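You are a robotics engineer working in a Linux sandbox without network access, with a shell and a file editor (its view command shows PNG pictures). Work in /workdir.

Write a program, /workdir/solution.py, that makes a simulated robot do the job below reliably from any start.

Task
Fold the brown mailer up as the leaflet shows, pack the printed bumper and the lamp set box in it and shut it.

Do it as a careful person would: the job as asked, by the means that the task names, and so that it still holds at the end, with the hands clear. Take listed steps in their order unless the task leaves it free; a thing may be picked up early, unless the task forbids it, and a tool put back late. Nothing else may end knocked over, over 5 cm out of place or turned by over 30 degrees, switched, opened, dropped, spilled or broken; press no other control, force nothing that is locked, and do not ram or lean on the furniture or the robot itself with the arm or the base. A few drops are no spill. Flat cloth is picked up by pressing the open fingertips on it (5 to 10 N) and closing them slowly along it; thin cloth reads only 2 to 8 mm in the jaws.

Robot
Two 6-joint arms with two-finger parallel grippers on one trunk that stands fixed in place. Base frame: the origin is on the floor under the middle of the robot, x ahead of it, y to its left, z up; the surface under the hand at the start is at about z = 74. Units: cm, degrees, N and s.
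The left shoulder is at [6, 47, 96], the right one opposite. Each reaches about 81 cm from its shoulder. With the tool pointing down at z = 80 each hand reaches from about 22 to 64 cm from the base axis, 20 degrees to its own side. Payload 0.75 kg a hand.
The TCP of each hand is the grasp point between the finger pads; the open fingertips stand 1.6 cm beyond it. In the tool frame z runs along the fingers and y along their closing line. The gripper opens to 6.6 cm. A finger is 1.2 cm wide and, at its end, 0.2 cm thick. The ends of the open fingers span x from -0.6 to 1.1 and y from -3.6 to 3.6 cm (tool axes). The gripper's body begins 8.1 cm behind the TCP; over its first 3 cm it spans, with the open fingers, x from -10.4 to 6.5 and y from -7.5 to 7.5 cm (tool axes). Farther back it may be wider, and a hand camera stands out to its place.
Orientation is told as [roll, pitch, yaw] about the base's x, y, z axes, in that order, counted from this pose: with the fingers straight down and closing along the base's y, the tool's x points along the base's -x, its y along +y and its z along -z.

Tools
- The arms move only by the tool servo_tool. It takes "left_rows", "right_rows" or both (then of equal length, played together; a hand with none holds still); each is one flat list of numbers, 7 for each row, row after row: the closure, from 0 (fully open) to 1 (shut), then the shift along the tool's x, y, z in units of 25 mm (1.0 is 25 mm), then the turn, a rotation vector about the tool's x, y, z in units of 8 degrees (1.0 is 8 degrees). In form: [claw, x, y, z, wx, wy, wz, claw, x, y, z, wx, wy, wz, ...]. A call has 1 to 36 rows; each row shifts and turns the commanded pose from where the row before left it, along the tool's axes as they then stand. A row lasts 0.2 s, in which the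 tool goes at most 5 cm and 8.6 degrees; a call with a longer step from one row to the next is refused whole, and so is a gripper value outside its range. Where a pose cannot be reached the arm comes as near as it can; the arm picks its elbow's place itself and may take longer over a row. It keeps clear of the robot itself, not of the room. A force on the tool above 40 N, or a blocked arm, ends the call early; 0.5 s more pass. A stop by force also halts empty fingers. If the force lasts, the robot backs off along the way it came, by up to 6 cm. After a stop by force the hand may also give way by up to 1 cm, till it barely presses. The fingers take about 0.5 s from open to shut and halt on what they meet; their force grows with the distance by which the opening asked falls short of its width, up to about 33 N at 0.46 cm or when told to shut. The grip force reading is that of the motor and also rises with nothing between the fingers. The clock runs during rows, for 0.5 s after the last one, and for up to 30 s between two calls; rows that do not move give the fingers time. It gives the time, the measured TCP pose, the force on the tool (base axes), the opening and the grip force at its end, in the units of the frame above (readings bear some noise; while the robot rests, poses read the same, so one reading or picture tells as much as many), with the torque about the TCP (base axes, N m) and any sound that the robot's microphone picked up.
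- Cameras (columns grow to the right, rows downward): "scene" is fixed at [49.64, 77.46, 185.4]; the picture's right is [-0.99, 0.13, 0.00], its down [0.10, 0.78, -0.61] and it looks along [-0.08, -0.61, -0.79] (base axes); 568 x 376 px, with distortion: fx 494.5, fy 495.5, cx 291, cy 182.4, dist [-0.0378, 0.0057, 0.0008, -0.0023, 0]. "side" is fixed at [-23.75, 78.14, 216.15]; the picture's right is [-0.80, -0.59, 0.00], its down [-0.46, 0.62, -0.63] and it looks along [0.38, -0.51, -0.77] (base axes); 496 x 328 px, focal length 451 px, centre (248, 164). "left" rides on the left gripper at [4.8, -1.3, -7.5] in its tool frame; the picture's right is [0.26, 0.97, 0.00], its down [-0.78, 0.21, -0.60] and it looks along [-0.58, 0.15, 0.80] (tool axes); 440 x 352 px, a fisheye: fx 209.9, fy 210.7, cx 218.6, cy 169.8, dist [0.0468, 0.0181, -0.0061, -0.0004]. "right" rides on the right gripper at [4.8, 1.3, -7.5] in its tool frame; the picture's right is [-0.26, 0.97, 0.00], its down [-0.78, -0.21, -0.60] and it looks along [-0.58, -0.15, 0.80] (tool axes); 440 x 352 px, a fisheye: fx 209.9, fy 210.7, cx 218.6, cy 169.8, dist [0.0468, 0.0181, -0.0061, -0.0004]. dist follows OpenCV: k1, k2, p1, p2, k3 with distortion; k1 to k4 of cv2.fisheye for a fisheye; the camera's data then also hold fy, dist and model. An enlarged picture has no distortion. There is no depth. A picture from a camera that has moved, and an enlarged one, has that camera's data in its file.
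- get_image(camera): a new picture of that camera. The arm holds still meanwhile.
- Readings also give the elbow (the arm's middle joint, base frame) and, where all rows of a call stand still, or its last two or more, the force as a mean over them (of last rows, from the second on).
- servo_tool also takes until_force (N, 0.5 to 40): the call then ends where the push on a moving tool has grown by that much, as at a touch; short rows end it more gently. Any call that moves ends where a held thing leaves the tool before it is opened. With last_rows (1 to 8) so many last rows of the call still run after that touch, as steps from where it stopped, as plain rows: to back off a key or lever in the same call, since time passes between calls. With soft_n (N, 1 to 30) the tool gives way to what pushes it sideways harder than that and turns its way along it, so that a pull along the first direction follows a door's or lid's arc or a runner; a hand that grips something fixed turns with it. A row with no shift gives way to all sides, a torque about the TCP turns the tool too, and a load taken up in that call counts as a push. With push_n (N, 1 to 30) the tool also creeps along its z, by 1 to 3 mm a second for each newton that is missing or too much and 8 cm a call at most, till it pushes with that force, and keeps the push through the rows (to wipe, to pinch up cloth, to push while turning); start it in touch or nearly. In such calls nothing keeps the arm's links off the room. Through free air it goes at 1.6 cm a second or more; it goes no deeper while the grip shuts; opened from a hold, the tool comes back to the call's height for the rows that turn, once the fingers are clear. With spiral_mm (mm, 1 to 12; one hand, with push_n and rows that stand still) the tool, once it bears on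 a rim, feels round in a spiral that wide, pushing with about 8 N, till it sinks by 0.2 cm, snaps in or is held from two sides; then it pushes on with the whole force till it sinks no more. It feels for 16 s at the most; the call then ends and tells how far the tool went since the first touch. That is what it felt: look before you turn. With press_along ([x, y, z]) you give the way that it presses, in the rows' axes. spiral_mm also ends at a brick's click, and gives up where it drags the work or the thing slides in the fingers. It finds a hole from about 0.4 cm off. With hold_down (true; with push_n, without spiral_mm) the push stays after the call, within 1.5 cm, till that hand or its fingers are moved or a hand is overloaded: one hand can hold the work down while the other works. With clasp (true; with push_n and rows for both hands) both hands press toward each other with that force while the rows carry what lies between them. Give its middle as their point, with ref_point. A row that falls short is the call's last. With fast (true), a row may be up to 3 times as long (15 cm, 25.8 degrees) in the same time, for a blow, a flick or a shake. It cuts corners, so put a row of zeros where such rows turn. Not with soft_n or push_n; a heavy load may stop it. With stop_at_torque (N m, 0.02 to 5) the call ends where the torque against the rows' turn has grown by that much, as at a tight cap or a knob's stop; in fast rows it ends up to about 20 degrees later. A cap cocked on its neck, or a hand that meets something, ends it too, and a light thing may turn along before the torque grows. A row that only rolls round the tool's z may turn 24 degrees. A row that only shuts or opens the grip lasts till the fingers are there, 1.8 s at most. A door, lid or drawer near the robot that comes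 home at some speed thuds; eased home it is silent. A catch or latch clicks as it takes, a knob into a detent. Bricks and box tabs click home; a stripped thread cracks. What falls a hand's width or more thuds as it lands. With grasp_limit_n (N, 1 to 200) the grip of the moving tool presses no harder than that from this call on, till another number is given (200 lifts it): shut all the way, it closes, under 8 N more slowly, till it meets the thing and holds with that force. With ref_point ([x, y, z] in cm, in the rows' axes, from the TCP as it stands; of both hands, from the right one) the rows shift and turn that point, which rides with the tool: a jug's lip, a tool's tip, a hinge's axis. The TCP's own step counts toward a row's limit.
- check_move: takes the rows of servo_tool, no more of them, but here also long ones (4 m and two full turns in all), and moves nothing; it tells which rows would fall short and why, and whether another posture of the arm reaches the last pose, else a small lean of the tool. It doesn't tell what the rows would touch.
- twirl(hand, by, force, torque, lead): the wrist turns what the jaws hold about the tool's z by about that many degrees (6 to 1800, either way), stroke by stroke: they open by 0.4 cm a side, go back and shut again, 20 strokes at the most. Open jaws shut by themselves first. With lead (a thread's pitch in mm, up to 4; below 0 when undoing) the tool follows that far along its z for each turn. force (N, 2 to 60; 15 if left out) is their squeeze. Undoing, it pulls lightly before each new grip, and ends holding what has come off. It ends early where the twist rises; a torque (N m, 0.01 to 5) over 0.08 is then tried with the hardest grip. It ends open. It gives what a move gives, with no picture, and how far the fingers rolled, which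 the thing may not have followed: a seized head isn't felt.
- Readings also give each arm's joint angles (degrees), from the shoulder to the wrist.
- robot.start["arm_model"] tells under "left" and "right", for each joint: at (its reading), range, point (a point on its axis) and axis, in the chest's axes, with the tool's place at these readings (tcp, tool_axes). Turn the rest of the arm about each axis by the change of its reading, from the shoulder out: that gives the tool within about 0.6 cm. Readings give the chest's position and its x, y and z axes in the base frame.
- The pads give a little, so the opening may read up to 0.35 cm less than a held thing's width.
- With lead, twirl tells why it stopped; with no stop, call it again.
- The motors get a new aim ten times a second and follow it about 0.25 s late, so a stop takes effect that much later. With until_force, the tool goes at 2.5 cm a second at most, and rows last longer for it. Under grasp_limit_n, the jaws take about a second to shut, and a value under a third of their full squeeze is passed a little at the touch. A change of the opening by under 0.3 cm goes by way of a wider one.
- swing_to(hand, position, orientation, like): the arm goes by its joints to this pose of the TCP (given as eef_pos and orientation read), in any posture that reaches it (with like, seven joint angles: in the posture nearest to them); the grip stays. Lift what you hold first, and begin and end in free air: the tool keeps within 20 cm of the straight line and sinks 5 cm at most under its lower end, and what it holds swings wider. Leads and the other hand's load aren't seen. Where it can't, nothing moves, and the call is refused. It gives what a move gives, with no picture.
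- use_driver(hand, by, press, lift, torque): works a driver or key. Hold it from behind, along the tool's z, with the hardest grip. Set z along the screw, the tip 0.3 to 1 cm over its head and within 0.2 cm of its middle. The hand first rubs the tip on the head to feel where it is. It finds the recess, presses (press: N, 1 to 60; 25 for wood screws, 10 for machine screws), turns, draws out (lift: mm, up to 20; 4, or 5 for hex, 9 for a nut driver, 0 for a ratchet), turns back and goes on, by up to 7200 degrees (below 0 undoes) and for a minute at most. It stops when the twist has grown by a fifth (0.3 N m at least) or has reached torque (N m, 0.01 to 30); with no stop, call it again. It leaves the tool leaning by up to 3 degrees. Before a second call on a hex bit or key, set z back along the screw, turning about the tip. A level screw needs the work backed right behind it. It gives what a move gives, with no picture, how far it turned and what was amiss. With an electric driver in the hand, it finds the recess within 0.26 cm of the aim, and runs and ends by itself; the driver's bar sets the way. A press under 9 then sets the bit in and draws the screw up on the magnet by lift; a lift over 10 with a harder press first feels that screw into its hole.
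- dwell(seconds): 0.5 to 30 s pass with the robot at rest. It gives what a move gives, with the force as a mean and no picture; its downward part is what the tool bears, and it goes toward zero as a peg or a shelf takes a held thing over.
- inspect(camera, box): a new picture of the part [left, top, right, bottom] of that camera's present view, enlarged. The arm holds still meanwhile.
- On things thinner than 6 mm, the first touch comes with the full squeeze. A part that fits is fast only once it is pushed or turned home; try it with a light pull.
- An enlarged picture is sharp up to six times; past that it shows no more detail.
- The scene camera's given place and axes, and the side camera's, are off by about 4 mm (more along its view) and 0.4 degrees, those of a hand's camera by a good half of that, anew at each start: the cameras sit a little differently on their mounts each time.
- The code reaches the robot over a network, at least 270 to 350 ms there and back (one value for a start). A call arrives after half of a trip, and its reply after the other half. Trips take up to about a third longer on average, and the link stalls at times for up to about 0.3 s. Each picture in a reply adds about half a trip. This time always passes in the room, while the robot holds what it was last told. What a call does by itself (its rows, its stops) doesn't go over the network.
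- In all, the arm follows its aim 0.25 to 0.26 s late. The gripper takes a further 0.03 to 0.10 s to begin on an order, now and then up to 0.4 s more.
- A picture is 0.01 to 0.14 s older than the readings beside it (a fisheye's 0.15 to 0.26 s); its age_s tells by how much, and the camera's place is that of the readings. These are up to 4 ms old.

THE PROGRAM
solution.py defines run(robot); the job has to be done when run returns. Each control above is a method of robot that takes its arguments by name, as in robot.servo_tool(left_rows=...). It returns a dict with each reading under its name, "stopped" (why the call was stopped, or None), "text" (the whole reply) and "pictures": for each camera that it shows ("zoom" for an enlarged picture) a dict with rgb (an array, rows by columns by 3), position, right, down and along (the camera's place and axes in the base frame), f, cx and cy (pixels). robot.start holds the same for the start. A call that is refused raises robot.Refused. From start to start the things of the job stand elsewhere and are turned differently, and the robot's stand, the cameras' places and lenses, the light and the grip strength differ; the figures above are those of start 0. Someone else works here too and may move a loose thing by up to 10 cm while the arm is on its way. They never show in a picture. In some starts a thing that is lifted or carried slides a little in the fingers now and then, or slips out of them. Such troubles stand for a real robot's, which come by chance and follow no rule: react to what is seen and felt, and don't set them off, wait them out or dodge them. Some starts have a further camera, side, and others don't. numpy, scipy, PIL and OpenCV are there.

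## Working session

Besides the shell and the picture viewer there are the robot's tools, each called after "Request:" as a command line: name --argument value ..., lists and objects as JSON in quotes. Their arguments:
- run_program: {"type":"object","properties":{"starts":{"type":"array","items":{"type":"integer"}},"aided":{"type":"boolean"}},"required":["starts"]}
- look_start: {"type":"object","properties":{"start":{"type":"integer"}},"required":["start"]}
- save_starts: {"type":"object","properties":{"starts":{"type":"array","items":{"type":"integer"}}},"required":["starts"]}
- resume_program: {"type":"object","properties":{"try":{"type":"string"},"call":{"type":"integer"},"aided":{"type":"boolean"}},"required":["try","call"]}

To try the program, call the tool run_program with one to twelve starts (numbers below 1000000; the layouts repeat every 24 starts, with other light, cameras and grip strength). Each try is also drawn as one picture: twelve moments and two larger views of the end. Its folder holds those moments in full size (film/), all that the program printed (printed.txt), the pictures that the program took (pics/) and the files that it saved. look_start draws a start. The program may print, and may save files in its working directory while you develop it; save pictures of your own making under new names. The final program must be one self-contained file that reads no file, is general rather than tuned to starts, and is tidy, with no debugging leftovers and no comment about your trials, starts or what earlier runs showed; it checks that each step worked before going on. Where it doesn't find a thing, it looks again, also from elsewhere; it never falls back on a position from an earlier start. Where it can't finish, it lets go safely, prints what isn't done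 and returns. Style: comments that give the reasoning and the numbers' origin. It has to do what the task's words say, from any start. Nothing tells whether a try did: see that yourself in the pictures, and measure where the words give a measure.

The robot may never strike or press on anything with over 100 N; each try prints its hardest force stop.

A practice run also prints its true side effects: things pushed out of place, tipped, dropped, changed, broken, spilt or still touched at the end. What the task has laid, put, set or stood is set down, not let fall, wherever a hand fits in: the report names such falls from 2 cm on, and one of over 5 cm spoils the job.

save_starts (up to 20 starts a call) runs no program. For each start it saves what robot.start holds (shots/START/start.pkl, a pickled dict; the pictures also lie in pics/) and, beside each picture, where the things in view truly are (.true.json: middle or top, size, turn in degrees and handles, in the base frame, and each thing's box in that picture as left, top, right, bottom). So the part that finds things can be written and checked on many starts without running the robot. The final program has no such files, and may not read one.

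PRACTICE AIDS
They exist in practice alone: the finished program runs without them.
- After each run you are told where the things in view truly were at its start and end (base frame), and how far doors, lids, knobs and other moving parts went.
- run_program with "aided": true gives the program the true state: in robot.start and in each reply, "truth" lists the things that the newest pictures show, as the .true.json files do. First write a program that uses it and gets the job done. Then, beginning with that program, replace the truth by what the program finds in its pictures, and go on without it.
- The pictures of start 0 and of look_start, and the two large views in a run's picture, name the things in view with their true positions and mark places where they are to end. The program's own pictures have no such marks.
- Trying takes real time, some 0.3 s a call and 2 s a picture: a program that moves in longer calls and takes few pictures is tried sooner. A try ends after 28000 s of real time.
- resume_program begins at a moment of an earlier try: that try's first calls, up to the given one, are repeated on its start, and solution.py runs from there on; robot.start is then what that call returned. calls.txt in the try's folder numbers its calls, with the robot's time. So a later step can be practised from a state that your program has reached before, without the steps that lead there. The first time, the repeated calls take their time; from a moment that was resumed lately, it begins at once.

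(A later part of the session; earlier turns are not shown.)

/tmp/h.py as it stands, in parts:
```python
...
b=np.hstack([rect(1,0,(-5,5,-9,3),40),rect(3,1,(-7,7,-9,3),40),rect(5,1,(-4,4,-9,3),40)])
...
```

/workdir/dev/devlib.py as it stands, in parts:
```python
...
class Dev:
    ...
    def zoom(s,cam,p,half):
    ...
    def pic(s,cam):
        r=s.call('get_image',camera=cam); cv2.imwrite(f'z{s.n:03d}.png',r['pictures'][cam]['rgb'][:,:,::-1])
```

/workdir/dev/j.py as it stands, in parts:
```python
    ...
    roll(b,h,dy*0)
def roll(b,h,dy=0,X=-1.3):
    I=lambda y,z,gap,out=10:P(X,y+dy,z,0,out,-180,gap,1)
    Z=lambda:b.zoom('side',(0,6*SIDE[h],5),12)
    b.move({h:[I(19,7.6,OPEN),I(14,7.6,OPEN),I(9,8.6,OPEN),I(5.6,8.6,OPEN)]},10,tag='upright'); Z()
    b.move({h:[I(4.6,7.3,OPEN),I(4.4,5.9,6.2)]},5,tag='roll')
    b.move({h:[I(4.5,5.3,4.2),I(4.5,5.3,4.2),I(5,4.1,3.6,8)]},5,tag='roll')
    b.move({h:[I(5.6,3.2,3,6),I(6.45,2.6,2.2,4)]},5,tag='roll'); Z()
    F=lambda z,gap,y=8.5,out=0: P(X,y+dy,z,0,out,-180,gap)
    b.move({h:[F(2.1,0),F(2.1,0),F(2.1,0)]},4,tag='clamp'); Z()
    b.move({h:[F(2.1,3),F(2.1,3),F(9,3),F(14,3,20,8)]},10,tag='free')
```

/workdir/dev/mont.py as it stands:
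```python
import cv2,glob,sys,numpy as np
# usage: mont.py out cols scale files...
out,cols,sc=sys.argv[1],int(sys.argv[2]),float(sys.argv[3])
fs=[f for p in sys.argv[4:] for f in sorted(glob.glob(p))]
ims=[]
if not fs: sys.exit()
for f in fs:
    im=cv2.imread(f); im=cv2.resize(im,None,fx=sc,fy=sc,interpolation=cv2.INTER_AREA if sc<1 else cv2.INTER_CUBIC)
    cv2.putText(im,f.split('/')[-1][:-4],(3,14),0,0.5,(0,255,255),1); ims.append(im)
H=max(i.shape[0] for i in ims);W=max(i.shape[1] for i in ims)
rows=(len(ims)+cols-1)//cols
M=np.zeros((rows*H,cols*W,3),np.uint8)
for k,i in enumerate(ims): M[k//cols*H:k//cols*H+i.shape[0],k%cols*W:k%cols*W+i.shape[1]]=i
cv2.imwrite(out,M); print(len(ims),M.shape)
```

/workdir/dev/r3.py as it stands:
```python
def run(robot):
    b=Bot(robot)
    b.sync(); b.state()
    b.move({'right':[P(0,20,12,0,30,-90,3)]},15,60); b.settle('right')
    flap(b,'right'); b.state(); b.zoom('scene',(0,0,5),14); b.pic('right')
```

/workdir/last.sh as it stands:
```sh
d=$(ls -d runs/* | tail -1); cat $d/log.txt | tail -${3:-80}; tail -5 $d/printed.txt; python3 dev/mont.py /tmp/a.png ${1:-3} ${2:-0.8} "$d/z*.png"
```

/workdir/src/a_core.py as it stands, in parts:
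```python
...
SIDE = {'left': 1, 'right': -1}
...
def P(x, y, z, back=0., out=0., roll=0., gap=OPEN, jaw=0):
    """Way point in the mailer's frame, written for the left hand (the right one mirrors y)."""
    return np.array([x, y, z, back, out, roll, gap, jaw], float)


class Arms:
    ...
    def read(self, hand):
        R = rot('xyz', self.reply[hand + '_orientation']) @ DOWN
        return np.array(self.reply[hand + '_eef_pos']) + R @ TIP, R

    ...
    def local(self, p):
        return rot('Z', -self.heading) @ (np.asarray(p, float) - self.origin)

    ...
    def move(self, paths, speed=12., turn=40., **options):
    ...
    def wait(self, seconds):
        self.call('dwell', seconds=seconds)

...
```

Request:
resume_program --try "050_start6" --call 107 --aided true

```text
start 6: the program ran to its end; ended at 299 s after 26 calls; force stops 0; side effects: mailer front is still touched; picture: runs/054_start6/film.png
truly, at the start (base frame, cm): brown mailer middle [37.9, 1.3, 74.1], turned -96.0 degrees; printed bumper middle [34.1, 37.4, 74.8], turned 142.0 degrees; brown mailer inside top [38.3, 1.2, 74.3], turned -96.0 degrees; lamp set box middle [33.4, -26.6, 74.9], turned -78.0 degrees; brown mailer right wall top middle [36.3, -13.6, 74.1], turned to -0.0 degrees (shut 90.0, open 0.0); brown mailer right outer wall middle [36.7, -10.4, 74.1], turned to -0.0 degrees (shut 90.0, open 0.0); brown mailer right inner wall middle [36.0, -16.7, 74.1], turned to -0.0 degrees (shut 90.0, open 0.0); brown mailer right front ear middle [28.9, -8.6, 74.1], turned to -0.0 degrees (shut 90.0, open 0.0); brown mailer left front ear middle [31.1, 12.8, 74.1], turned to -0.0 degrees (shut 90.0, open 0.0); brown mailer left wall top middle [39.4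, 16.2, 74.1], turned to -0.0 degrees (shut 90.0, open 0.0); brown mailer left outer wall middle [39.1, 13.0, 74.1], turned to -0.0 degrees (shut 90.0, open 0.0); brown mailer left inner wall middle [39.7, 19.3, 74.1], turned to -0.0 degrees (shut 90.0, open 0.0); brown mailer right back ear middle [44.6, -10.2, 74.1], turned to 0.0 degrees (shut 90.0, open 0.0); brown mailer front wall middle [29.9, 2.1, 74.1], turned to 0.0 degrees (shut 90.0, open 0.0); brown mailer left back ear middle [46.9, 11.2, 74.1], turned to 0.0 degrees (shut 90.0, open 0.0); brown mailer back wall middle [45.9, 0.5, 74.1], turned to -0.0 degrees (shut 90.0, open 0.0)
truly, at the end (base frame, cm): brown mailer middle [38.5, 2.4, 74.2], turned -92.0 degrees; printed bumper middle [34.1, 37.4, 74.8], turned 142.0 degrees; brown mailer inside top [38.9, 2.4, 74.3], turned -92.0 degrees; lamp set box middle [33.4, -26.6, 74.9], turned -78.0 degrees; brown mailer left front ear middle [35.9, 11.1, 76.9], turned to 88.2 degrees (shut 90.0, open 0.0); brown mailer front wall middle [33.4, 2.6, 77.0], turned to 90.5 degrees (shut 90.0, open 0.0); brown mailer left outer wall middle [38.9, 14.2, 74.2], turned to 0.9 degrees (shut 90.0, open 0.0); brown mailer left back ear middle [42.4, 10.4, 77.3], turned to 99.9 degrees (shut 90.0, open 0.0); brown mailer left wall top middle [39.0, 17.4, 74.2], turned to 0.1 degrees (shut 90.0, open 0.0); brown mailer back wall middle [44.3, 2.2, 77.0], turned to 77.6 degrees (shut 90.0, open 0.0); brown mailer right wall top middle [38.1, -10.1, 79.0], turned to 24.0 degrees (shut 90.0, open 0.0); brown mailer right inner wall middle [38.1, -7.8, 80.9], turned to 71.4 degrees (shut 90.0, open 0.0); brown mailer right front ear middle [35.3, -5.9, 76.9], turned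 to 90.4 degrees (shut 90.0, open 0.0); brown mailer left inner wall middle [39.1, 20.5, 74.3], turned to -0.1 degrees (shut 90.0, open 0.0); brown mailer left lid wing middle [46.3, 12.0, 84.7], turned to 0.3 degrees (shut 90.0, open 0.0); brown mailer right lid wing middle [45.6, -7.6, 84.7], turned to 1.0 degrees (shut 90.0, open 0.0)
truly, parts that move: brown mailer right wall top turns from 90 (shut) to 0 (open) degrees: -0 at the start, -0.3 to 51.5 on the way, 24 at the end; brown mailer right outer wall turns from 90 (shut) to 0 (open) degrees: -0 at the start, -0 to 91.1 on the way, 90.5 at the end; brown mailer right inner wall turns from 90 (shut) to 0 (open) degrees: -0 at the start, -0 to 128 on the way, 71.4 at the end; brown mailer right front ear turns from 90 (shut) to 0 (open) degrees: -0 at the start, -0 to 112.5 on the way, 90.4 at the end; brown mailer left front ear turns from 90 (shut) to 0 (open) degrees: -0 at the start, -0 to 88.2 on the way, 88.2 at the end; brown mailer left wall top turns from 90 (shut) to 0 (open) degrees: -0 at the start, -0 to 0.1 on the way, 0.1 at the end; brown mailer left outer wall turns from 90 (shut) to 0 (open) degrees: -0 at the start, -0 to 1.2 on the way, 0.9 at the end; brown mailer left inner wall turns from 90 (shut) to 0 (open) degrees: -0 at the start, -0.1 to -0 on the way, -0.1 at the end
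```

```bash
cd /workdir; sh last.sh 3 0.8 22
```

```text
3 touch |r -2.8,-19.1,0.5 e-0.0,-0.3,0.4 F-1,1,21 w6.62 |box 0.1,0.0 0
4 seek |r -2.7,-17.8,0.5 e0.4,-0.9,-0.0 F-9,-20,14 w6.62 |box 0.1,0.0 0
5 seek |r -2.7,-17.8,0.5 e0.4,-1.3,-0.3 F-9,-25,14 w6.62 |box 0.1,0.0 0
   edge 21.03723868638987 z0 0.06
6 lift |r -2.8,-15.1,5.0 e0.4,-0.5,-0.2 F-0,-6,-8 w6.61 |box 0.1,0.0 0 Ri46 Rt14
7 off |r -2.7,-18.3,0.5 e0.1,-0.3,-0.3 F-8,-10,4 w6.56 |box 0.1,0.0 1 Ri20 Rt0
8 under |r -2.5,-15.1,3.4 e0.3,-0.5,-0.3 F-8,-13,4 w6.60 |box 0.2,0.0 1 Ri44 Rt11
9 pinch |r -2.6,-15.6,3.5 e0.2,0.3,0.1 F10,18,-8 w0.15 |box 0.1,0.0 0 Ri57 Ro12 Rt12
10 raise |r -2.8,-14.5,6.1 e-0.0,0.1,-0.4 F-7,-8,-3 w0.22 |box 0.1,-0.2 0 t1 Ri43 Ro35 Rt8
11 raise |r -2.8,-12.3,7.9 e0.0,-0.3,-0.9 F-9,-14,-4 w0.19 |box 0.2,-0.2 1 t1 Ri30 Ro59 Rt5
12 raise |r -2.7,-9.1,8.8 e0.1,-0.5,-0.8 F-10,-20,-3 w0.19 |box 0.3,-0.2 1 t1 Ri13 Ro88 Rt1
13 open |r -2.6,-22.4,12.3 e0.2,-0.1,-0.2 F10,11,-3 w6.59 |box 0.3,-0.1 1 Ri28 Rt4
14 upright |r -1.4,-9.2,7.9 e-0.1,-0.3,-0.1 F-9,-15,2 w6.52 |box 0.3,-0.1 1 Ri52 Ro91 Rt13
   TEXT 15 taken
   TEXT 16 3.91 times; it has an f, cx and cy of its own
17 roll |r -1.2,-7.4,5.4 e0.1,0.1,0.1 F-6,-12,5 w6.14 |box 0.3,-0.1 1 Ri86 Rt17
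18 roll |r -0.9,-7.3,4.1 e0.4,-0.6,0.2 F-10,-21,10 w3.72 |box 0.4,-0.1 1 Rfe112 Ri113 Rt14
19 roll |r -0.6,-8.0,3.3 e0.7,-0.4,0.8 F-5,-19,14 w2.26 |box 0.5,0.0 2 Rbe90 Rfe95 Ri128 Rt25
21 clamp |r -0.6,-8.6,3.0 e0.7,-0.1,0.9 F-2,-9,14 w1.05 |box 0.5,0.1 2 Rfe90 Ri124 Rt50
23 free |r -1.4,-19.9,14.0 e-0.1,0.1,0.0 F10,12,-1 w2.96 |box 0.5,0.0 2 Ri71 Rt24
   STATE B78 F90 Lbe100 Lfe88 Rbe90 Rfe90 Ri71 Ro90 Rt24 Rw1 (array([38.5,  2.4, 74.2]), -2.0, 0)
   TEXT 25 3.18 times; it has an f, cx and cy of its own
5 (604, 1362, 3)
```

View /tmp/a.png

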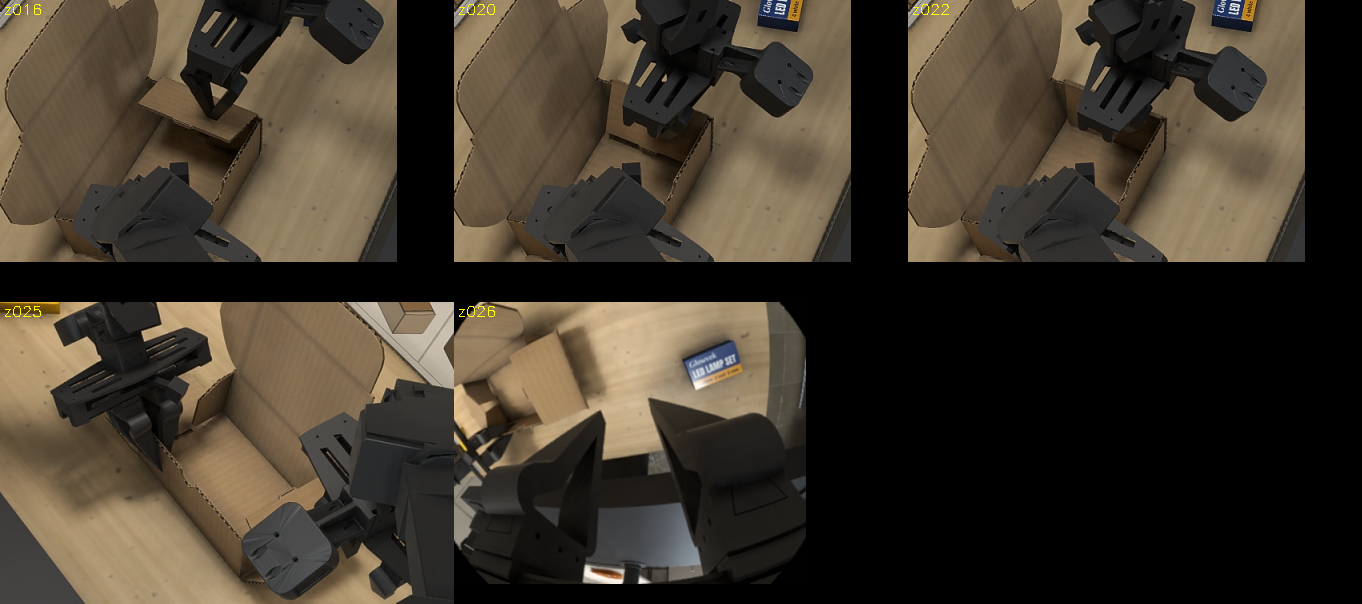

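```bash
cd /workdir && python3 - <<'E'
s=open('dev/j.py').read()
s=s[:s.index("    b.move({h:[I(5.6,3.2,3,6)")].replace("tag='upright'); Z()","tag='upright')")
s+='''    F=lambda z,gap,y=8.55,out=0: P(X,y+dy,z,0,out,-180,gap)
    b.move({h:[I(5.6,3.2,3.2,6),I(6.45,2.2,2.5,4),F(.9,2.2,8.1)]},5,tag='roll')
    b.move({h:[F(1,0),F(1,0),F(1,0)]},4,tag='clamp'); Z()
    b.move({h:[F(0,0),F(0,0),F(0,0)]},4,tag='down')
    b.move({h:[F(1,1.7),F(1,1.7),F(3.8,1.7),F(3.8,1.7)]},4,tag='up')
    b.move({h:[F(3.8,0)]*6},4,tag='clamp15',grasp_limit_n=15)
    for z in(2.8,2,1.2): b.move({h:[F(z,0),F(z,0)]},4,tag='down')
    Z()
    b.move({h:[F(2.1,0)]*3},4,tag='clamp',grasp_limit_n=200)
    for z in(1.2,.4): b.move({h:[F(z,0),F(z,0)]},4,tag='down')
    b.move({h:[F(2.1,3),F(2.1,3),F(9,3),F(14,3,20,8)]},10,tag='free')
'''
open('dev/j.py','w').write(s)
s=open('dev/r3.py').read().replace("; b.zoom('scene',(0,0,5),14); b.pic('right')","")
open('dev/r3.py','w').write(s)
E
sh mk.sh dev/g.py dev/h.py dev/i.py dev/j.py dev/r3.py; UP=1 CX=38 CY=1 ANG="F=82 B=83" python3 dev/mock.py
```

```text
(no output)
```

Request:
resume_program --try "050_start6" --call 107 --aided true

```text
start 6: the program ran to its end; ended at 313 s after 31 calls; force stops 0; side effects: mailer front is still touched; picture: runs/055_start6/film.png
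truly, at the start (base frame, cm): brown mailer middle [37.9, 1.3, 74.1], turned -96.0 degrees; printed bumper middle [34.1, 37.4, 74.8], turned 142.0 degrees; brown mailer inside top [38.3, 1.2, 74.3], turned -96.0 degrees; lamp set box middle [33.4, -26.6, 74.9], turned -78.0 degrees; brown mailer right wall top middle [36.3, -13.6, 74.1], turned to -0.0 degrees (shut 90.0, open 0.0); brown mailer right outer wall middle [36.7, -10.4, 74.1], turned to -0.0 degrees (shut 90.0, open 0.0); brown mailer right inner wall middle [36.0, -16.7, 74.1], turned to -0.0 degrees (shut 90.0, open 0.0); brown mailer right front ear middle [28.9, -8.6, 74.1], turned to -0.0 degrees (shut 90.0, open 0.0); brown mailer left front ear middle [31.1, 12.8, 74.1], turned to -0.0 degrees (shut 90.0, open 0.0); brown mailer left wall top middle [39.4, 16.2, 74.1], turned to -0.0 degrees (shut 90.0, open 0.0); brown mailer left outer wall middle [39.1, 13.0, 74.1], turned to -0.0 degrees (shut 90.0, open 0.0); brown mailer left inner wall middle [39.7, 19.3, 74.1], turned to -0.0 degrees (shut 90.0, open 0.0); brown mailer right back ear middle [44.6, -10.2, 74.1], turned to 0.0 degrees (shut 90.0, open 0.0); brown mailer front wall middle [29.9, 2.1, 74.1], turned to 0.0 degrees (shut 90.0, open 0.0); brown mailer left back ear middle [46.9, 11.2, 74.1], turned to 0.0 degrees (shut 90.0, open 0.0); brown mailer back wall middle [45.9, 0.5, 74.1], turned to -0.0 degrees (shut 90.0, open 0.0)
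truly, at the end (base frame, cm): brown mailer middle [38.6, 2.5, 74.2], turned -92.0 degrees; printed bumper middle [34.1, 37.4, 74.8], turned 142.0 degrees; brown mailer inside top [39.0, 2.4, 74.3], turned -92.0 degrees; lamp set box middle [33.4, -26.6, 74.9], turned -78.0 degrees; brown mailer left front ear middle [36.0, 11.1, 76.9], turned to 88.2 degrees (shut 90.0, open 0.0); brown mailer front wall middle [33.5, 2.6, 77.0], turned to 90.5 degrees (shut 90.0, open 0.0); brown mailer left outer wall middle [38.9, 14.2, 74.2], turned to 0.6 degrees (shut 90.0, open 0.0); brown mailer left back ear middle [42.4, 10.5, 77.3], turned to 99.9 degrees (shut 90.0, open 0.0); brown mailer left wall top middle [39.0, 17.4, 74.2], turned to 0.0 degrees (shut 90.0, open 0.0); brown mailer back wall middle [44.3, 2.3, 77.0], turned to 78.2 degrees (shut 90.0, open 0.0); brown mailer right wall top middle [38.2, -10.0, 79.1], turned to 33.8 degrees (shut 90.0, open 0.0); brown mailer right front ear middle [35.4, -5.9, 76.9], turned to 90.0 degrees (shut 90.0, open 0.0); brown mailer left inner wall middle [39.1, 20.6, 74.2], turned to -0.1 degrees (shut 90.0, open 0.0); brown mailer right inner wall middle [38.3, -7.4, 80.5], turned to 70.4 degrees (shut 90.0, open 0.0); brown mailer left lid wing middle [46.3, 12.0, 84.7], turned to 0.3 degrees (shut 90.0, open 0.0); brown mailer lid middle [46.0, 2.2, 84.7], turned to -0.5 degrees (shut 90.0, open 0.0)
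truly, parts that move: brown mailer right wall top turns from 90 (shut) to 0 (open) degrees: -0 at the start, -0.3 to 60.2 on the way, 33.8 at the end; brown mailer right outer wall turns from 90 (shut) to 0 (open) degrees: -0 at the start, -0 to 91.1 on the way, 90.4 at the end; brown mailer right inner wall turns from 90 (shut) to 0 (open) degrees: -0 at the start, -0 to 122.6 on the way, 70.4 at the end; brown mailer right front ear turns from 90 (shut) to 0 (open) degrees: -0 at the start, -0 to 110.3 on the way, 90 at the end; brown mailer left front ear turns from 90 (shut) to 0 (open) degrees: -0 at the start, -0 to 88.2 on the way, 88.2 at the end; brown mailer left wall top turns from 90 (shut) to 0 (open) degrees: -0 at the start, -0 to 0.1 on the way, 0 at the end; brown mailer left outer wall turns from 90 (shut) to 0 (open) degrees: -0 at the start, -0 to 0.6 on the way, 0.6 at the end; brown mailer left inner wall turns from 90 (shut) to 0 (open) degrees: -0 at the start, -0.1 to -0 on the way, -0.1 at the end
```

```bash
cd /workdir; sh last.sh 3 1 22
```

```text
11 raise |r -2.8,-12.3,7.9 e0.0,-0.3,-0.9 F-9,-14,-3 w0.20 |box 0.2,-0.1 1 t1 Ri30 Ro59 Rt6
12 raise |r -2.7,-9.1,8.8 e0.1,-0.5,-0.8 F-10,-22,-1 w0.20 |box 0.2,-0.1 1 t1 Ri14 Ro87 Rt1
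13 open |r -2.6,-22.2,12.2 e0.2,0.0,-0.2 F11,10,-3 w6.59 |box 0.3,-0.1 1 Ri30 Rt4
14 upright |r -1.4,-9.3,7.9 e-0.1,-0.5,-0.2 F-9,-16,1 w6.56 |box 0.3,-0.1 1 Ri52 Ro91 Rt12
15 roll |r -1.3,-7.5,5.3 e-0.0,-0.1,-0.0 F-8,-12,5 w6.22 |box 0.3,-0.1 1 Ri88 Rt17
16 roll |r -1.1,-7.4,4.0 e0.2,-0.6,0.1 F-10,-21,10 w3.65 |box 0.3,-0.1 1 Rfe110 Ri116 Rt14
   STOP 17 stopped in row 5 (right hand): the held thing left the tool; the commanded pose is now the measured one []
17 roll |r -1.0,-8.1,1.6 e0.0,0.0,0.0 F7,15,-2 w2.44 |box 0.4,0.1 2 Rbe90 Rfe92 Ri122 Rt40
18 clamp |r -0.9,-8.7,1.3 e0.4,-0.2,0.3 F9,12,9 w0.84 |box 0.5,0.1 2 Rfe90 Rt57
   TEXT 19 taken
   TEXT 20 3.91 times; it has an f, cx and cy of its own
21 down |r -0.9,-8.7,1.3 e0.4,-0.1,1.3 F1,-0,20 w0.84 |box 0.5,0.1 2
22 up |r -1.4,-8.4,4.0 e-0.1,0.1,0.2 F-0,2,-9 w1.79 |box 0.4,0.0 2 Ri116 Rt43
23 clamp15 |r -1.2,-8.7,4.2 e0.1,-0.1,0.4 F3,5,-1 w0.98 |box 0.5,0.0 2 t1 Ri123 Rt52
24 down |r -1.1,-8.7,4.0 e0.2,-0.1,1.2 F2,2,20 w0.87 |box 0.6,0.1 2 Rt56
25 down |r -1.0,-8.6,3.9 e0.3,-0.1,1.9 F-4,-8,24 w0.89 |box 0.6,0.1 3 Ri121
26 down |r -0.8,-8.7,3.2 e0.5,-0.1,2.0 F-8,-15,25 w0.89 |box 0.6,0.1 3 Rt59
28 clamp |r -0.8,-8.7,3.1 e0.5,-0.2,1.0 F2,-0,-1 w0.85 |box 0.6,0.1 2
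29 down |r -0.8,-8.7,2.9 e0.5,-0.1,1.7 F-8,-17,21 w0.85 |box 0.6,0.1 2 Ri120
30 down |r -0.7,-8.7,2.7 e0.6,-0.1,2.3 F-7,-15,29 w0.81 |box 0.6,0.1 2 Rt60
31 free |r -1.4,-20.1,14.5 e-0.1,-0.1,0.5 F11,11,-2 w3.03 |box 0.6,0.1 2 Ri70 Rt34
   STATE B78 F90 Lbe100 Lfe88 Rbe90 Rfe90 Ri70 Ro90 Rt34 Rw1 (array([38.6,  2.5, 74.2]), -2.0, 0)
2 (328, 1488, 3)
```

```bash
cd /workdir
python3 - <<'E'
s=open('dev/j.py').read()
s=s[:s.index("    F=lambda z,gap,y=8.55")]
s+='''    F=lambda z,gap,y=8.55,out=0: P(X,y+dy,z,0,out,-180,gap)
    def clamp():
        b.move({h:[I(5.6,3.2,3.2,6),I(6.45,2.2,2.5,4),F(1.2,2.2,8.1)]},5,tag='roll')
        b.move({h:[F(1.2,0),F(1.2,0),F(1.2,0)]},4,tag='clamp')
    clamp(); y=abs(b.local(b.read(h)[0])[1])
    b.move({h:[F(1.5,2,8.3),F(1.5,2,8.3),F(4,3.5,7.6),F(8.5,4,7.6)]},10,tag='up')
    T=lambda z,d=0:P(X,y-.25+d,z,0,5,-150,1)
    b.move({h:[T(8.5),T(7.5),T(6.8)]},10,tag='over'); Z()
    for z,d in((5.6,-.1),(4.8,-.3),(4.2,-.4),(3.7,-.5)): b.move({h:[T(z,d),T(z,d)]},4,tag='ridge')
    Z(); b.wait(2); b.move({h:[T(8)]},10,tag='up')
    b.move({h:[I(4.5,8,6),I(4.5,5.3,5.5),I(5,4.1,3.8,8)]},8,tag='again'); clamp()
    b.move({h:[F(-.3,0),F(-.3,0),F(-.3,0)]},4,tag='down')
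    b.move({h:[F(2.1,3),F(2.1,3),F(9,3),F(14,3,20,8)]},10,tag='free')
'''
open('dev/j.py','w').write(s)
E
sh mk.sh dev/g.py dev/h.py dev/i.py dev/j.py dev/r3.py; UP=1 CX=38 CY=1 ANG="F=82 B=83" python3 dev/mock.py
```

```text
(no output)
```

Request:
resume_program --try "050_start6" --call 107 --aided true

```text
start 6: the program ran to its end; ended at 321 s after 34 calls; force stops 3, the hardest at 40 N; side effects: mailer front is still touched; picture: runs/056_start6/film.png
truly, at the start (base frame, cm): brown mailer middle [37.9, 1.3, 74.1], turned -96.0 degrees; printed bumper middle [34.1, 37.4, 74.8], turned 142.0 degrees; brown mailer inside top [38.3, 1.2, 74.3], turned -96.0 degrees; lamp set box middle [33.4, -26.6, 74.9], turned -78.0 degrees; brown mailer right wall top middle [36.3, -13.6, 74.1], turned to -0.0 degrees (shut 90.0, open 0.0); brown mailer right outer wall middle [36.7, -10.4, 74.1], turned to -0.0 degrees (shut 90.0, open 0.0); brown mailer right inner wall middle [36.0, -16.7, 74.1], turned to -0.0 degrees (shut 90.0, open 0.0); brown mailer right front ear middle [28.9, -8.6, 74.1], turned to -0.0 degrees (shut 90.0, open 0.0); brown mailer left front ear middle [31.1, 12.8, 74.1], turned to -0.0 degrees (shut 90.0, open 0.0); brown mailer left wall top middle [39.4, 16.2, 74.1], turned to -0.0 degrees (shut 90.0, open 0.0); brown mailer left outer wall middle [39.1, 13.0, 74.1], turned to -0.0 degrees (shut 90.0, open 0.0); brown mailer left inner wall middle [39.7, 19.3, 74.1], turned to -0.0 degrees (shut 90.0, open 0.0); brown mailer right back ear middle [44.6, -10.2, 74.1], turned to 0.0 degrees (shut 90.0, open 0.0); brown mailer front wall middle [29.9, 2.1, 74.1], turned to 0.0 degrees (shut 90.0, open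 0.0); brown mailer left back ear middle [46.9, 11.2, 74.1], turned to 0.0 degrees (shut 90.0, open 0.0); brown mailer back wall middle [45.9, 0.5, 74.1], turned to -0.0 degrees (shut 90.0, open 0.0)
truly, at the end (base frame, cm): brown mailer middle [38.6, 2.5, 74.2], turned -92.0 degrees; printed bumper middle [34.1, 37.4, 74.8], turned 142.0 degrees; brown mailer inside top [39.0, 2.5, 74.3], turned -92.0 degrees; lamp set box middle [33.4, -26.6, 74.9], turned -78.0 degrees; brown mailer left front ear middle [36.0, 11.1, 76.9], turned to 88.2 degrees (shut 90.0, open 0.0); brown mailer front wall middle [33.5, 2.6, 77.0], turned to 90.2 degrees (shut 90.0, open 0.0); brown mailer left outer wall middle [39.0, 14.2, 74.2], turned to 0.6 degrees (shut 90.0, open 0.0); brown mailer left back ear middle [42.4, 10.5, 77.3], turned to 99.9 degrees (shut 90.0, open 0.0); brown mailer left wall top middle [39.1, 17.5, 74.2], turned to 0.0 degrees (shut 90.0, open 0.0); brown mailer back wall middle [44.4, 2.3, 77.0], turned to 78.3 degrees (shut 90.0, open 0.0); brown mailer right inner wall middle [38.3, -8.4, 80.7], turned to 69.6 degrees (shut 90.0, open 0.0); brown mailer right wall top middle [38.2, -10.5, 78.6], turned to 26.4 degrees (shut 90.0, open 0.0); brown mailer right front ear middle [35.4, -5.5, 76.9], turned to 100.7 degrees (shut 90.0, open 0.0); brown mailer left inner wall middle [39.2, 20.6, 74.3], turned to -0.1 degrees (shut 90.0, open 0.0); brown mailer left lid wing middle [46.2, 12.0, 84.8], turned to 0.3 degrees (shut 90.0, open 0.0); brown mailer right lid wing middle [45.6, -7.6, 84.8], turned to 1.1 degrees (shut 90.0, open 0.0)
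truly, parts that move: brown mailer right wall top turns from 90 (shut) to 0 (open) degrees: -0 at the start, -0.3 to 56.6 on the way, 26.4 at the end; brown mailer right outer wall turns from 90 (shut) to 0 (open) degrees: -0 at the start, -0 to 91.1 on the way, 79.8 at the end; brown mailer right inner wall turns from 90 (shut) to 0 (open) degrees: -0 at the start, -0 to 122.7 on the way, 69.6 at the end; brown mailer right front ear turns from 90 (shut) to 0 (open) degrees: -0 at the start, -0 to 129.2 on the way, 100.7 at the end; brown mailer left front ear turns from 90 (shut) to 0 (open) degrees: -0 at the start, -0 to 88.2 on the way, 88.2 at the end; brown mailer left wall top turns from 90 (shut) to 0 (open) degrees: -0 at the start, -0 to 0.1 on the way, 0 at the end; brown mailer left outer wall turns from 90 (shut) to 0 (open) degrees: -0 at the start, -0 to 0.7 on the way, 0.6 at the end; brown mailer left inner wall turns from 90 (shut) to 0 (open) degrees: -0 at the start, -0.1 to -0 on the way, -0.1 at the end
```

```bash
cd /workdir; sh last.sh 3 1.3 24
```

```text
   STOP 17 stopped in row 4 (right hand): the held thing left the tool; the commanded pose is now the measured one []
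17 roll |r -0.8,-8.1,1.8 e0.0,0.0,0.0 F8,14,-1 w2.50 |box 0.4,0.1 2 Rbe90 Rfe92 Ri123 Rt38
18 clamp |r -0.7,-8.7,1.6 e0.6,-0.1,0.4 F11,13,0 w0.81 |box 0.5,0.1 2 Rfe90 Rt57
19 up |r -1.5,-7.6,8.8 e-0.2,-0.0,0.3 F-1,-2,-8 w3.96 |box 0.5,0.1 2 Rbe88 Ri70 Ro51 Rt26
20 over |r -1.2,-8.5,7.2 e0.1,-0.0,0.4 F1,3,6 w0.96 |box 0.5,0.0 2 Ri86 Ro42 Rt29
   TEXT 21 taken
   TEXT 22 3.91 times; it has an f, cx and cy of its own
23 ridge |r -1.2,-8.2,6.5 e0.1,0.1,0.9 F-5,-7,12 w0.95 |box 0.5,0.0 2 Rbe94 Ri90 Rt31
24 ridge |r -1.2,-7.2,6.4 e0.1,0.9,1.6 F-8,-11,13 w0.93 |box 0.5,0.0 2 B80 Rbe120 Ro52
25 ridge |r -1.2,-7.1,6.4 e0.1,0.9,2.2 F-10,-14,19 w0.97 |box 0.5,0.0 2 Rbe124 Rfe99
26 ridge |r -1.2,-6.9,6.3 e0.1,1.0,2.6 F-8,-12,22 w1.03 |box 0.5,0.0 2 B82 Rbe130 Rfe115 Ro55
29 up |r -1.0,-8.4,8.4 e0.3,0.0,0.4 F6,8,-6 w0.93 |box 0.5,0.0 2 B78 Rbe100 Rfe101 Ri73 Ro47 Rt27
30 again |r -1.3,-6.2,6.5 e0.0,0.7,2.7 F-16,-23,25 w3.91 |box 0.5,0.0 2 B89 Rbe160 Ri82 Ro64 Rt37
   STOP 31 stopped in row 3 (right hand): the force on the tool passed its limit at 40 N (the readings are from after the stop); the commanded pose is now the measured one []
   TEXT 31 stops so far: 2, the hardest at 40 N
31 roll |r -1.3,-6.2,6.4 e0.0,0.0,0.0 F8,12,6 w2.97 |box 0.5,0.0 2 Rbe162 Ri78 Ro68 Rt40
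   STOP 32 stopped in row 10 (right hand): the force on the tool passed its limit at 40 N (the readings are from after the stop); the commanded pose is now the measured one []
   TEXT 32 stops so far: 3, the hardest at 40 N
32 clamp |r -1.2,-6.1,6.0 e0.0,0.0,0.0 F6,12,4 w0.05 |box 0.6,0.1 2 B92 Rbe152 Ri82 Ro79 Rt33 !! rcam~tuck 0.9@0/10; rcam~lid 0.7@8/10
   STOP 33 stopped in row 8 (right hand): the force on the tool passed its limit at 40 N (the readings are from after the stop); the commanded pose is now the measured one []
   TEXT 33 stops so far: 4, the hardest at 40 N
33 down |r -1.1,-6.0,5.9 e0.0,0.0,0.0 F-1,-1,3 w0.06 |box 0.6,0.1 2 Ri83 Rt31 !! rcam~tuck 0.5@0/11; rcam~Rw 0.5@4/11
34 free |r -1.3,-19.9,14.0 e0.0,0.1,0.0 F10,12,-1 w3.04 |box 0.6,0.1 2 B78 Ri70 Rt26 !! rcam~lid 0.4@0/15; rcam~Rw 0.3@4/15; rcam~tuck 0.7@8/15
   STATE B78 F90 Lbe100 Lfe88 Rbe152 Rfe101 Ri70 Ro80 Rt26 Rw1 (array([38.6,  2.5, 74.2]), -2.0, 0)
2 (426, 1935, 3)
```

```bash
cd /workdir && python3 - <<'E'
s=open('dev/j.py').read()
s=s[:s.index("def roll(")]
s+='''def roll(b,h,dy=0,X=-1.3):
    I=lambda y,z,gap,out=16:P(X,y+dy,z,0,out,-180,gap,1)
    Z=lambda:b.zoom('side',(0,6*SIDE[h],5),12)
    b.move({h:[I(19,7,3.4),I(14,7,3.4),I(10,7.7,3.4),I(8.6,7.7,3.4)]},10,tag='upright')
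    for p in((7.6,7.3,3.4),(7.1,6.6,3.4),(6.8,5.9,3.2),(6.7,5.2,2.8),(6.8,4.6,2.0),(6.9,4,1.8,12),(7,3.2,1.7,8),(7.2,2.2,1.5,4)): b.move({h:[I(*p),I(*p)]},4,tag='wipe')
    F=lambda z,gap,y=8.55,out=0: P(X,y+dy,z,0,out,-180,gap)
    b.move({h:[F(1.6,0),F(1.6,0),F(1.6,0)]},4,tag='clamp')
    b.move({h:[F(.2,0),F(.2,0),F(.2,0)]},4,tag='down')
    b.move({h:[F(2.1,3),F(2.1,3),F(9,3),F(14,3,20,8)]},10,tag='free')
'''
open('dev/j.py','w').write(s)
E
sh mk.sh dev/g.py dev/h.py dev/i.py dev/j.py dev/r3.py; UP=1 CX=38 CY=1 ANG="F=82 B=83" python3 dev/mock.py
```

```text
(no output)
```

Request:
resume_program --try "050_start6" --call 107 --aided true

```text
start 6: the program ran to its end; ended at 304 s after 25 calls; force stops 1, the hardest at 40 N; side effects: mailer front is still touched; picture: runs/057_start6/film.png
truly, at the start (base frame, cm): brown mailer middle [37.9, 1.3, 74.1], turned -96.0 degrees; printed bumper middle [34.1, 37.4, 74.8], turned 142.0 degrees; brown mailer inside top [38.3, 1.2, 74.3], turned -96.0 degrees; lamp set box middle [33.4, -26.6, 74.9], turned -78.0 degrees; brown mailer right wall top middle [36.3, -13.6, 74.1], turned to -0.0 degrees (shut 90.0, open 0.0); brown mailer right outer wall middle [36.7, -10.4, 74.1], turned to -0.0 degrees (shut 90.0, open 0.0); brown mailer right inner wall middle [36.0, -16.7, 74.1], turned to -0.0 degrees (shut 90.0, open 0.0); brown mailer right front ear middle [28.9, -8.6, 74.1], turned to -0.0 degrees (shut 90.0, open 0.0); brown mailer left front ear middle [31.1, 12.8, 74.1], turned to -0.0 degrees (shut 90.0, open 0.0); brown mailer left wall top middle [39.4, 16.2, 74.1], turned to -0.0 degrees (shut 90.0, open 0.0); brown mailer left outer wall middle [39.1, 13.0, 74.1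], turned to -0.0 degrees (shut 90.0, open 0.0); brown mailer left inner wall middle [39.7, 19.3, 74.1], turned to -0.0 degrees (shut 90.0, open 0.0); brown mailer right back ear middle [44.6, -10.2, 74.1], turned to 0.0 degrees (shut 90.0, open 0.0); brown mailer front wall middle [29.9, 2.1, 74.1], turned to 0.0 degrees (shut 90.0, open 0.0); brown mailer left back ear middle [46.9, 11.2, 74.1], turned to 0.0 degrees (shut 90.0, open 0.0); brown mailer back wall middle [45.9, 0.5, 74.1], turned to -0.0 degrees (shut 90.0, open 0.0)
truly, at the end (base frame, cm): brown mailer middle [38.5, 2.4, 74.2], turned -92.0 degrees; printed bumper middle [34.1, 37.4, 74.8], turned 142.0 degrees; brown mailer inside top [38.9, 2.4, 74.3], turned -92.0 degrees; lamp set box middle [33.4, -26.6, 74.9], turned -78.0 degrees; brown mailer left front ear middle [35.9, 11.1, 76.9], turned to 88.2 degrees (shut 90.0, open 0.0); brown mailer front wall middle [33.3, 2.6, 77.1], turned to 90.3 degrees (shut 90.0, open 0.0); brown mailer left outer wall middle [38.9, 14.2, 74.2], turned to 0.8 degrees (shut 90.0, open 0.0); brown mailer left back ear middle [42.3, 10.4, 77.3], turned to 99.9 degrees (shut 90.0, open 0.0); brown mailer left wall top middle [39.1, 17.4, 74.2], turned to 0.1 degrees (shut 90.0, open 0.0); brown mailer back wall middle [44.2, 2.2, 77.0], turned to 78.2 degrees (shut 90.0, open 0.0); brown mailer right wall top middle [38.0, -10.0, 79.2], turned to 33.8 degrees (shut 90.0, open 0.0); brown mailer right inner wall middle [38.1, -7.5, 80.8], turned to 66.7 degrees (shut 90.0, open 0.0); brown mailer right front ear middle [35.2, -5.9, 77.0], turned to 89.9 degrees (shut 90.0, open 0.0); brown mailer left inner wall middle [39.2, 20.5, 74.2], turned to -0.1 degrees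 (shut 90.0, open 0.0); brown mailer left lid wing middle [46.3, 12.0, 84.7], turned to 0.3 degrees (shut 90.0, open 0.0); brown mailer right lid wing middle [45.4, -7.6, 84.8], turned to 1.0 degrees (shut 90.0, open 0.0)
truly, parts that move: brown mailer right wall top turns from 90 (shut) to 0 (open) degrees: -0 at the start, -0.3 to 65.6 on the way, 33.8 at the end; brown mailer right outer wall turns from 90 (shut) to 0 (open) degrees: -0 at the start, -0 to 91.2 on the way, 90.4 at the end; brown mailer right inner wall turns from 90 (shut) to 0 (open) degrees: -0 at the start, -0 to 120.4 on the way, 66.7 at the end; brown mailer right front ear turns from 90 (shut) to 0 (open) degrees: -0 at the start, -0 to 113.5 on the way, 89.9 at the end; brown mailer left front ear turns from 90 (shut) to 0 (open) degrees: -0 at the start, -0 to 88.2 on the way, 88.2 at the end; brown mailer left wall top turns from 90 (shut) to 0 (open) degrees: -0 at the start, -0 to 0.1 on the way, 0.1 at the end; brown mailer left outer wall turns from 90 (shut) to 0 (open) degrees: -0 at the start, -0 to 1.1 on the way, 0.8 at the end; brown mailer left inner wall turns from 90 (shut) to 0 (open) degrees: -0 at the start, -0.1 to -0 on the way, -0.1 at the end
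```

```bash
cd /workdir; tail -19 $(ls -d runs/* | tail -1)/log.txt
```

```text
10 raise |r -2.8,-14.4,6.1 e-0.0,0.2,-0.4 F-7,-8,-3 w0.15 |box 0.1,-0.1 0 t1 Ri42 Ro36 Rt9
11 raise |r -2.8,-12.2,7.9 e-0.0,-0.2,-0.9 F-9,-15,-5 w0.15 |box 0.2,-0.1 1 t1 Ri29 Ro60 Rt5
12 raise |r -2.7,-9.0,8.7 e0.1,-0.5,-0.9 F-10,-22,-4 w0.15 |box 0.3,-0.1 1 t1 Ri12 Ro88 Rt1
13 open |r -2.6,-22.3,12.2 e0.2,-0.0,-0.2 F10,11,-2 w6.55 |box 0.3,-0.1 1 Ri28 Rt4
14 upright |r -1.3,-10.5,7.0 e-0.0,-0.3,-0.2 F-9,-14,1 w3.38 |box 0.3,-0.1 1 Ri33 Ro90 Rt6
15 wipe |r -1.3,-9.6,6.7 e0.0,-0.4,-0.1 F-9,-15,6 w3.31 |box 0.3,-0.1 1 Rfe114 Ri46 Rt27
16 wipe |r -1.2,-8.7,6.2 e0.1,-0.0,0.1 F-5,-9,8 w3.39 |box 0.3,-0.1 1 Ri50 Rt44
17 wipe |r -1.2,-8.3,5.7 e0.1,0.1,0.3 F-6,-11,7 w3.14 |box 0.3,-0.1 1 Rfe108 Ri55 Rt53
18 wipe |r -1.3,-7.9,5.0 e0.0,0.2,0.2 F-6,-9,8 w2.84 |box 0.3,-0.1 1 Rbe98 Rfe101 Rt65
19 wipe |r -1.0,-8.0,4.9 e0.3,-0.2,0.5 F-11,-23,13 w2.09 |box 0.5,0.0 2 Rfe105 Ri73
20 wipe |r -0.9,-8.1,4.3 e0.4,-0.3,0.5 F-11,-21,12 w1.94 |box 0.5,0.1 2 Rbe95 Rfe100 Ri89 Rt63
21 wipe |r -0.8,-8.2,3.6 e0.5,-0.4,0.5 F-8,-20,12 w1.79 |box 0.5,0.1 2 Rbe93 Rfe96 Ri101 Rt60
22 wipe |r -0.7,-8.3,2.9 e0.6,-0.3,0.7 F-8,-21,14 w1.62 |box 0.5,0.1 2 Rfe94 Ri109 Rt58
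23 clamp |r -0.7,-8.7,2.7 e0.6,-0.1,1.1 F-10,-22,18 w0.83 |box 0.5,0.1 2 Rbe90 Rfe90 Ri120
   STOP 24 stopped in row 3 (right hand): the force on the tool passed its limit at 40 N (the readings are from after the stop); the commanded pose is now the measured one []
   TEXT 24 stops so far: 2, the hardest at 40 N
24 down |r -0.7,-8.7,2.7 e0.0,0.0,0.0 F-2,-1,1 w0.83 |box 0.5,0.1 2
25 free |r -1.4,-20.0,14.1 e-0.1,0.0,0.1 F11,11,-1 w3.00 |box 0.5,0.0 2 Ri67 Rt34
   STATE B78 F90 Lbe100 Lfe88 Rbe90 Rfe90 Ri67 Ro90 Rt34 Rw1 (array([38.5,  2.4, 74.2]), -2.0, 0)
```

```bash
cd /workdir && python3 - <<'E'
s=open('dev/j.py').read()
s=s.replace("((7.6,7.3,3.4),(7.1,6.6,3.4),(6.8,5.9,3.2),(6.7,5.2,2.8),(6.8,4.6,2.0),(6.9,4,1.8,12),(7,3.2,1.7,8),(7.2,2.2,1.5,4))","((7.7,7.2,3.4),(7.45,6.4,3.2),(7.4,5.6,2.8),(7.4,4.9,2.2),(7.35,4.2,1.7),(7.3,3.4,1.6,12),(7.2,2.6,1.6,8),(7.2,1.6,1.6,4))")
s=s.replace("""    b.move({h:[F(.2,0),F(.2,0),F(.2,0)]},4,tag='down')\n""","")
open('dev/j.py','w').write(s)
E
sh mk.sh dev/g.py dev/h.py dev/i.py dev/j.py dev/r3.py; UP=1 CX=38 CY=1 ANG="F=82 B=83" python3 dev/mock.py
```

```text
(no output)
```

Request:
resume_program --try "050_start6" --call 107 --aided true

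```text
start 6: the program ran to its end; ended at 302 s after 24 calls; force stops 0; side effects: mailer front is still touched; picture: runs/058_start6/film.png
truly, at the start (base frame, cm): brown mailer middle [37.9, 1.3, 74.1], turned -96.0 degrees; printed bumper middle [34.1, 37.4, 74.8], turned 142.0 degrees; brown mailer inside top [38.3, 1.2, 74.3], turned -96.0 degrees; lamp set box middle [33.4, -26.6, 74.9], turned -78.0 degrees; brown mailer right wall top middle [36.3, -13.6, 74.1], turned to -0.0 degrees (shut 90.0, open 0.0); brown mailer right outer wall middle [36.7, -10.4, 74.1], turned to -0.0 degrees (shut 90.0, open 0.0); brown mailer right inner wall middle [36.0, -16.7, 74.1], turned to -0.0 degrees (shut 90.0, open 0.0); brown mailer right front ear middle [28.9, -8.6, 74.1], turned to -0.0 degrees (shut 90.0, open 0.0); brown mailer left front ear middle [31.1, 12.8, 74.1], turned to -0.0 degrees (shut 90.0, open 0.0); brown mailer left wall top middle [39.4, 16.2, 74.1], turned to -0.0 degrees (shut 90.0, open 0.0); brown mailer left outer wall middle [39.1, 13.0, 74.1], turned to -0.0 degrees (shut 90.0, open 0.0); brown mailer left inner wall middle [39.7, 19.3, 74.1], turned to -0.0 degrees (shut 90.0, open 0.0); brown mailer right back ear middle [44.6, -10.2, 74.1], turned to 0.0 degrees (shut 90.0, open 0.0); brown mailer front wall middle [29.9, 2.1, 74.1], turned to 0.0 degrees (shut 90.0, open 0.0); brown mailer left back ear middle [46.9, 11.2, 74.1], turned to 0.0 degrees (shut 90.0, open 0.0); brown mailer back wall middle [45.9, 0.5, 74.1], turned to -0.0 degrees (shut 90.0, open 0.0)
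truly, at the end (base frame, cm): brown mailer middle [38.5, 2.4, 74.2], turned -92.0 degrees; printed bumper middle [34.1, 37.4, 74.8], turned 142.0 degrees; brown mailer inside top [38.9, 2.4, 74.3], turned -92.0 degrees; lamp set box middle [33.4, -26.6, 74.9], turned -78.0 degrees; brown mailer left front ear middle [35.9, 11.1, 76.9], turned to 88.2 degrees (shut 90.0, open 0.0); brown mailer front wall middle [33.4, 2.6, 77.0], turned to 90.5 degrees (shut 90.0, open 0.0); brown mailer left outer wall middle [38.9, 14.2, 74.2], turned to 0.9 degrees (shut 90.0, open 0.0); brown mailer left back ear middle [42.3, 10.4, 77.3], turned to 99.9 degrees (shut 90.0, open 0.0); brown mailer left wall top middle [39.0, 17.4, 74.2], turned to 0.1 degrees (shut 90.0, open 0.0); brown mailer back wall middle [44.3, 2.2, 77.0], turned to 78.2 degrees (shut 90.0, open 0.0); brown mailer right wall top middle [38.1, -10.1, 79.0], turned to 33.7 degrees (shut 90.0, open 0.0); brown mailer right inner wall middle [38.2, -7.6, 80.7], turned to 66.1 degrees (shut 90.0, open 0.0); brown mailer right front ear middle [35.3, -6.0, 76.9], turned to 89.9 degrees (shut 90.0, open 0.0); brown mailer left inner wall middle [39.1, 20.5, 74.3], turned to -0.1 degrees (shut 90.0, open 0.0); brown mailer left lid wing middle [46.2, 12.0, 84.7], turned to 0.3 degrees (shut 90.0, open 0.0); brown mailer lid middle [45.9, 2.2, 84.7], turned to -0.5 degrees (shut 90.0, open 0.0)
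truly, parts that move: brown mailer right wall top turns from 90 (shut) to 0 (open) degrees: -0 at the start, -0.3 to 65.6 on the way, 33.7 at the end; brown mailer right outer wall turns from 90 (shut) to 0 (open) degrees: -0 at the start, -0 to 91.2 on the way, 90.4 at the end; brown mailer right inner wall turns from 90 (shut) to 0 (open) degrees: -0 at the start, -0 to 120.7 on the way, 66.1 at the end; brown mailer right front ear turns from 90 (shut) to 0 (open) degrees: -0 at the start, -0 to 112.4 on the way, 89.9 at the end; brown mailer left front ear turns from 90 (shut) to 0 (open) degrees: -0 at the start, -0 to 88.2 on the way, 88.2 at the end; brown mailer left wall top turns from 90 (shut) to 0 (open) degrees: -0 at the start, -0 to 0.1 on the way, 0.1 at the end; brown mailer left outer wall turns from 90 (shut) to 0 (open) degrees: -0 at the start, -0 to 1.2 on the way, 0.9 at the end; brown mailer left inner wall turns from 90 (shut) to 0 (open) degrees: -0 at the start, -0.1 to -0 on the way, -0.1 at the end
```

```bash
cd /workdir; tail -14 $(ls -d runs/* | tail -1)/log.txt
```

```text
14 upright |r -1.4,-10.6,7.0 e-0.1,-0.4,-0.3 F-9,-13,2 w3.36 |box 0.3,-0.1 1 Ri34 Rt6
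15 wipe |r -1.4,-9.8,6.6 e-0.1,-0.5,-0.1 F-11,-18,6 w3.33 |box 0.3,-0.1 1 Rfe112 Ri49 Ro91 Rt27
16 wipe |r -1.2,-9.0,6.2 e0.1,0.0,0.2 F-7,-14,8 w3.20 |box 0.3,-0.1 1 Rfe110 Ri53 Rt45
17 wipe |r -1.3,-8.6,5.5 e0.0,0.1,0.3 F-6,-11,8 w2.79 |box 0.3,-0.1 1 Rbe95 Rfe101 Ri55 Ro89 Rt66
   STOP 18 stopped in row 2 (right hand): the held thing left the tool; the commanded pose is now the measured one []
18 wipe |r -1.4,-8.2,4.7 e0.0,0.0,0.0 F3,4,1 w2.50 |box 0.4,-0.1 1 Rbe89 Rfe98 Ri72 Rt64
   STOP 19 stopped in row 2 (right hand): the held thing left the tool; the commanded pose is now the measured one []
19 wipe |r -1.1,-8.3,4.6 e0.0,0.0,0.0 F7,8,0 w2.93 |box 0.5,0.0 2 Ri81 Ro87 Rt54
20 wipe |r -1.1,-8.3,3.9 e0.2,-0.2,0.7 F-9,-18,11 w1.68 |box 0.5,0.0 2 Rbe93 Rfe96 Ri105 Ro91 Rt57
21 wipe |r -1.0,-8.3,3.1 e0.3,-0.3,0.6 F-9,-19,12 w1.74 |box 0.5,0.0 2 Ri109
22 wipe |r -0.9,-8.3,2.2 e0.4,-0.3,0.7 F-8,-19,12 w1.74 |box 0.5,0.0 2 Rfe93 Ri112
23 clamp |r -0.9,-8.8,2.1 e0.4,-0.2,0.5 F-7,-16,8 w0.84 |box 0.5,0.0 2 Rbe90 Rfe90 Ri121 Rt59
24 free |r -1.5,-20.1,14.1 e-0.2,-0.1,0.1 F10,11,-2 w3.04 |box 0.5,0.0 2 Ri66 Rt34
   STATE B78 F90 Lbe100 Lfe88 Rbe90 Rfe90 Ri66 Ro90 Rt34 Rw1 (array([38.5,  2.4, 74.2]), -2.0, 0)
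```

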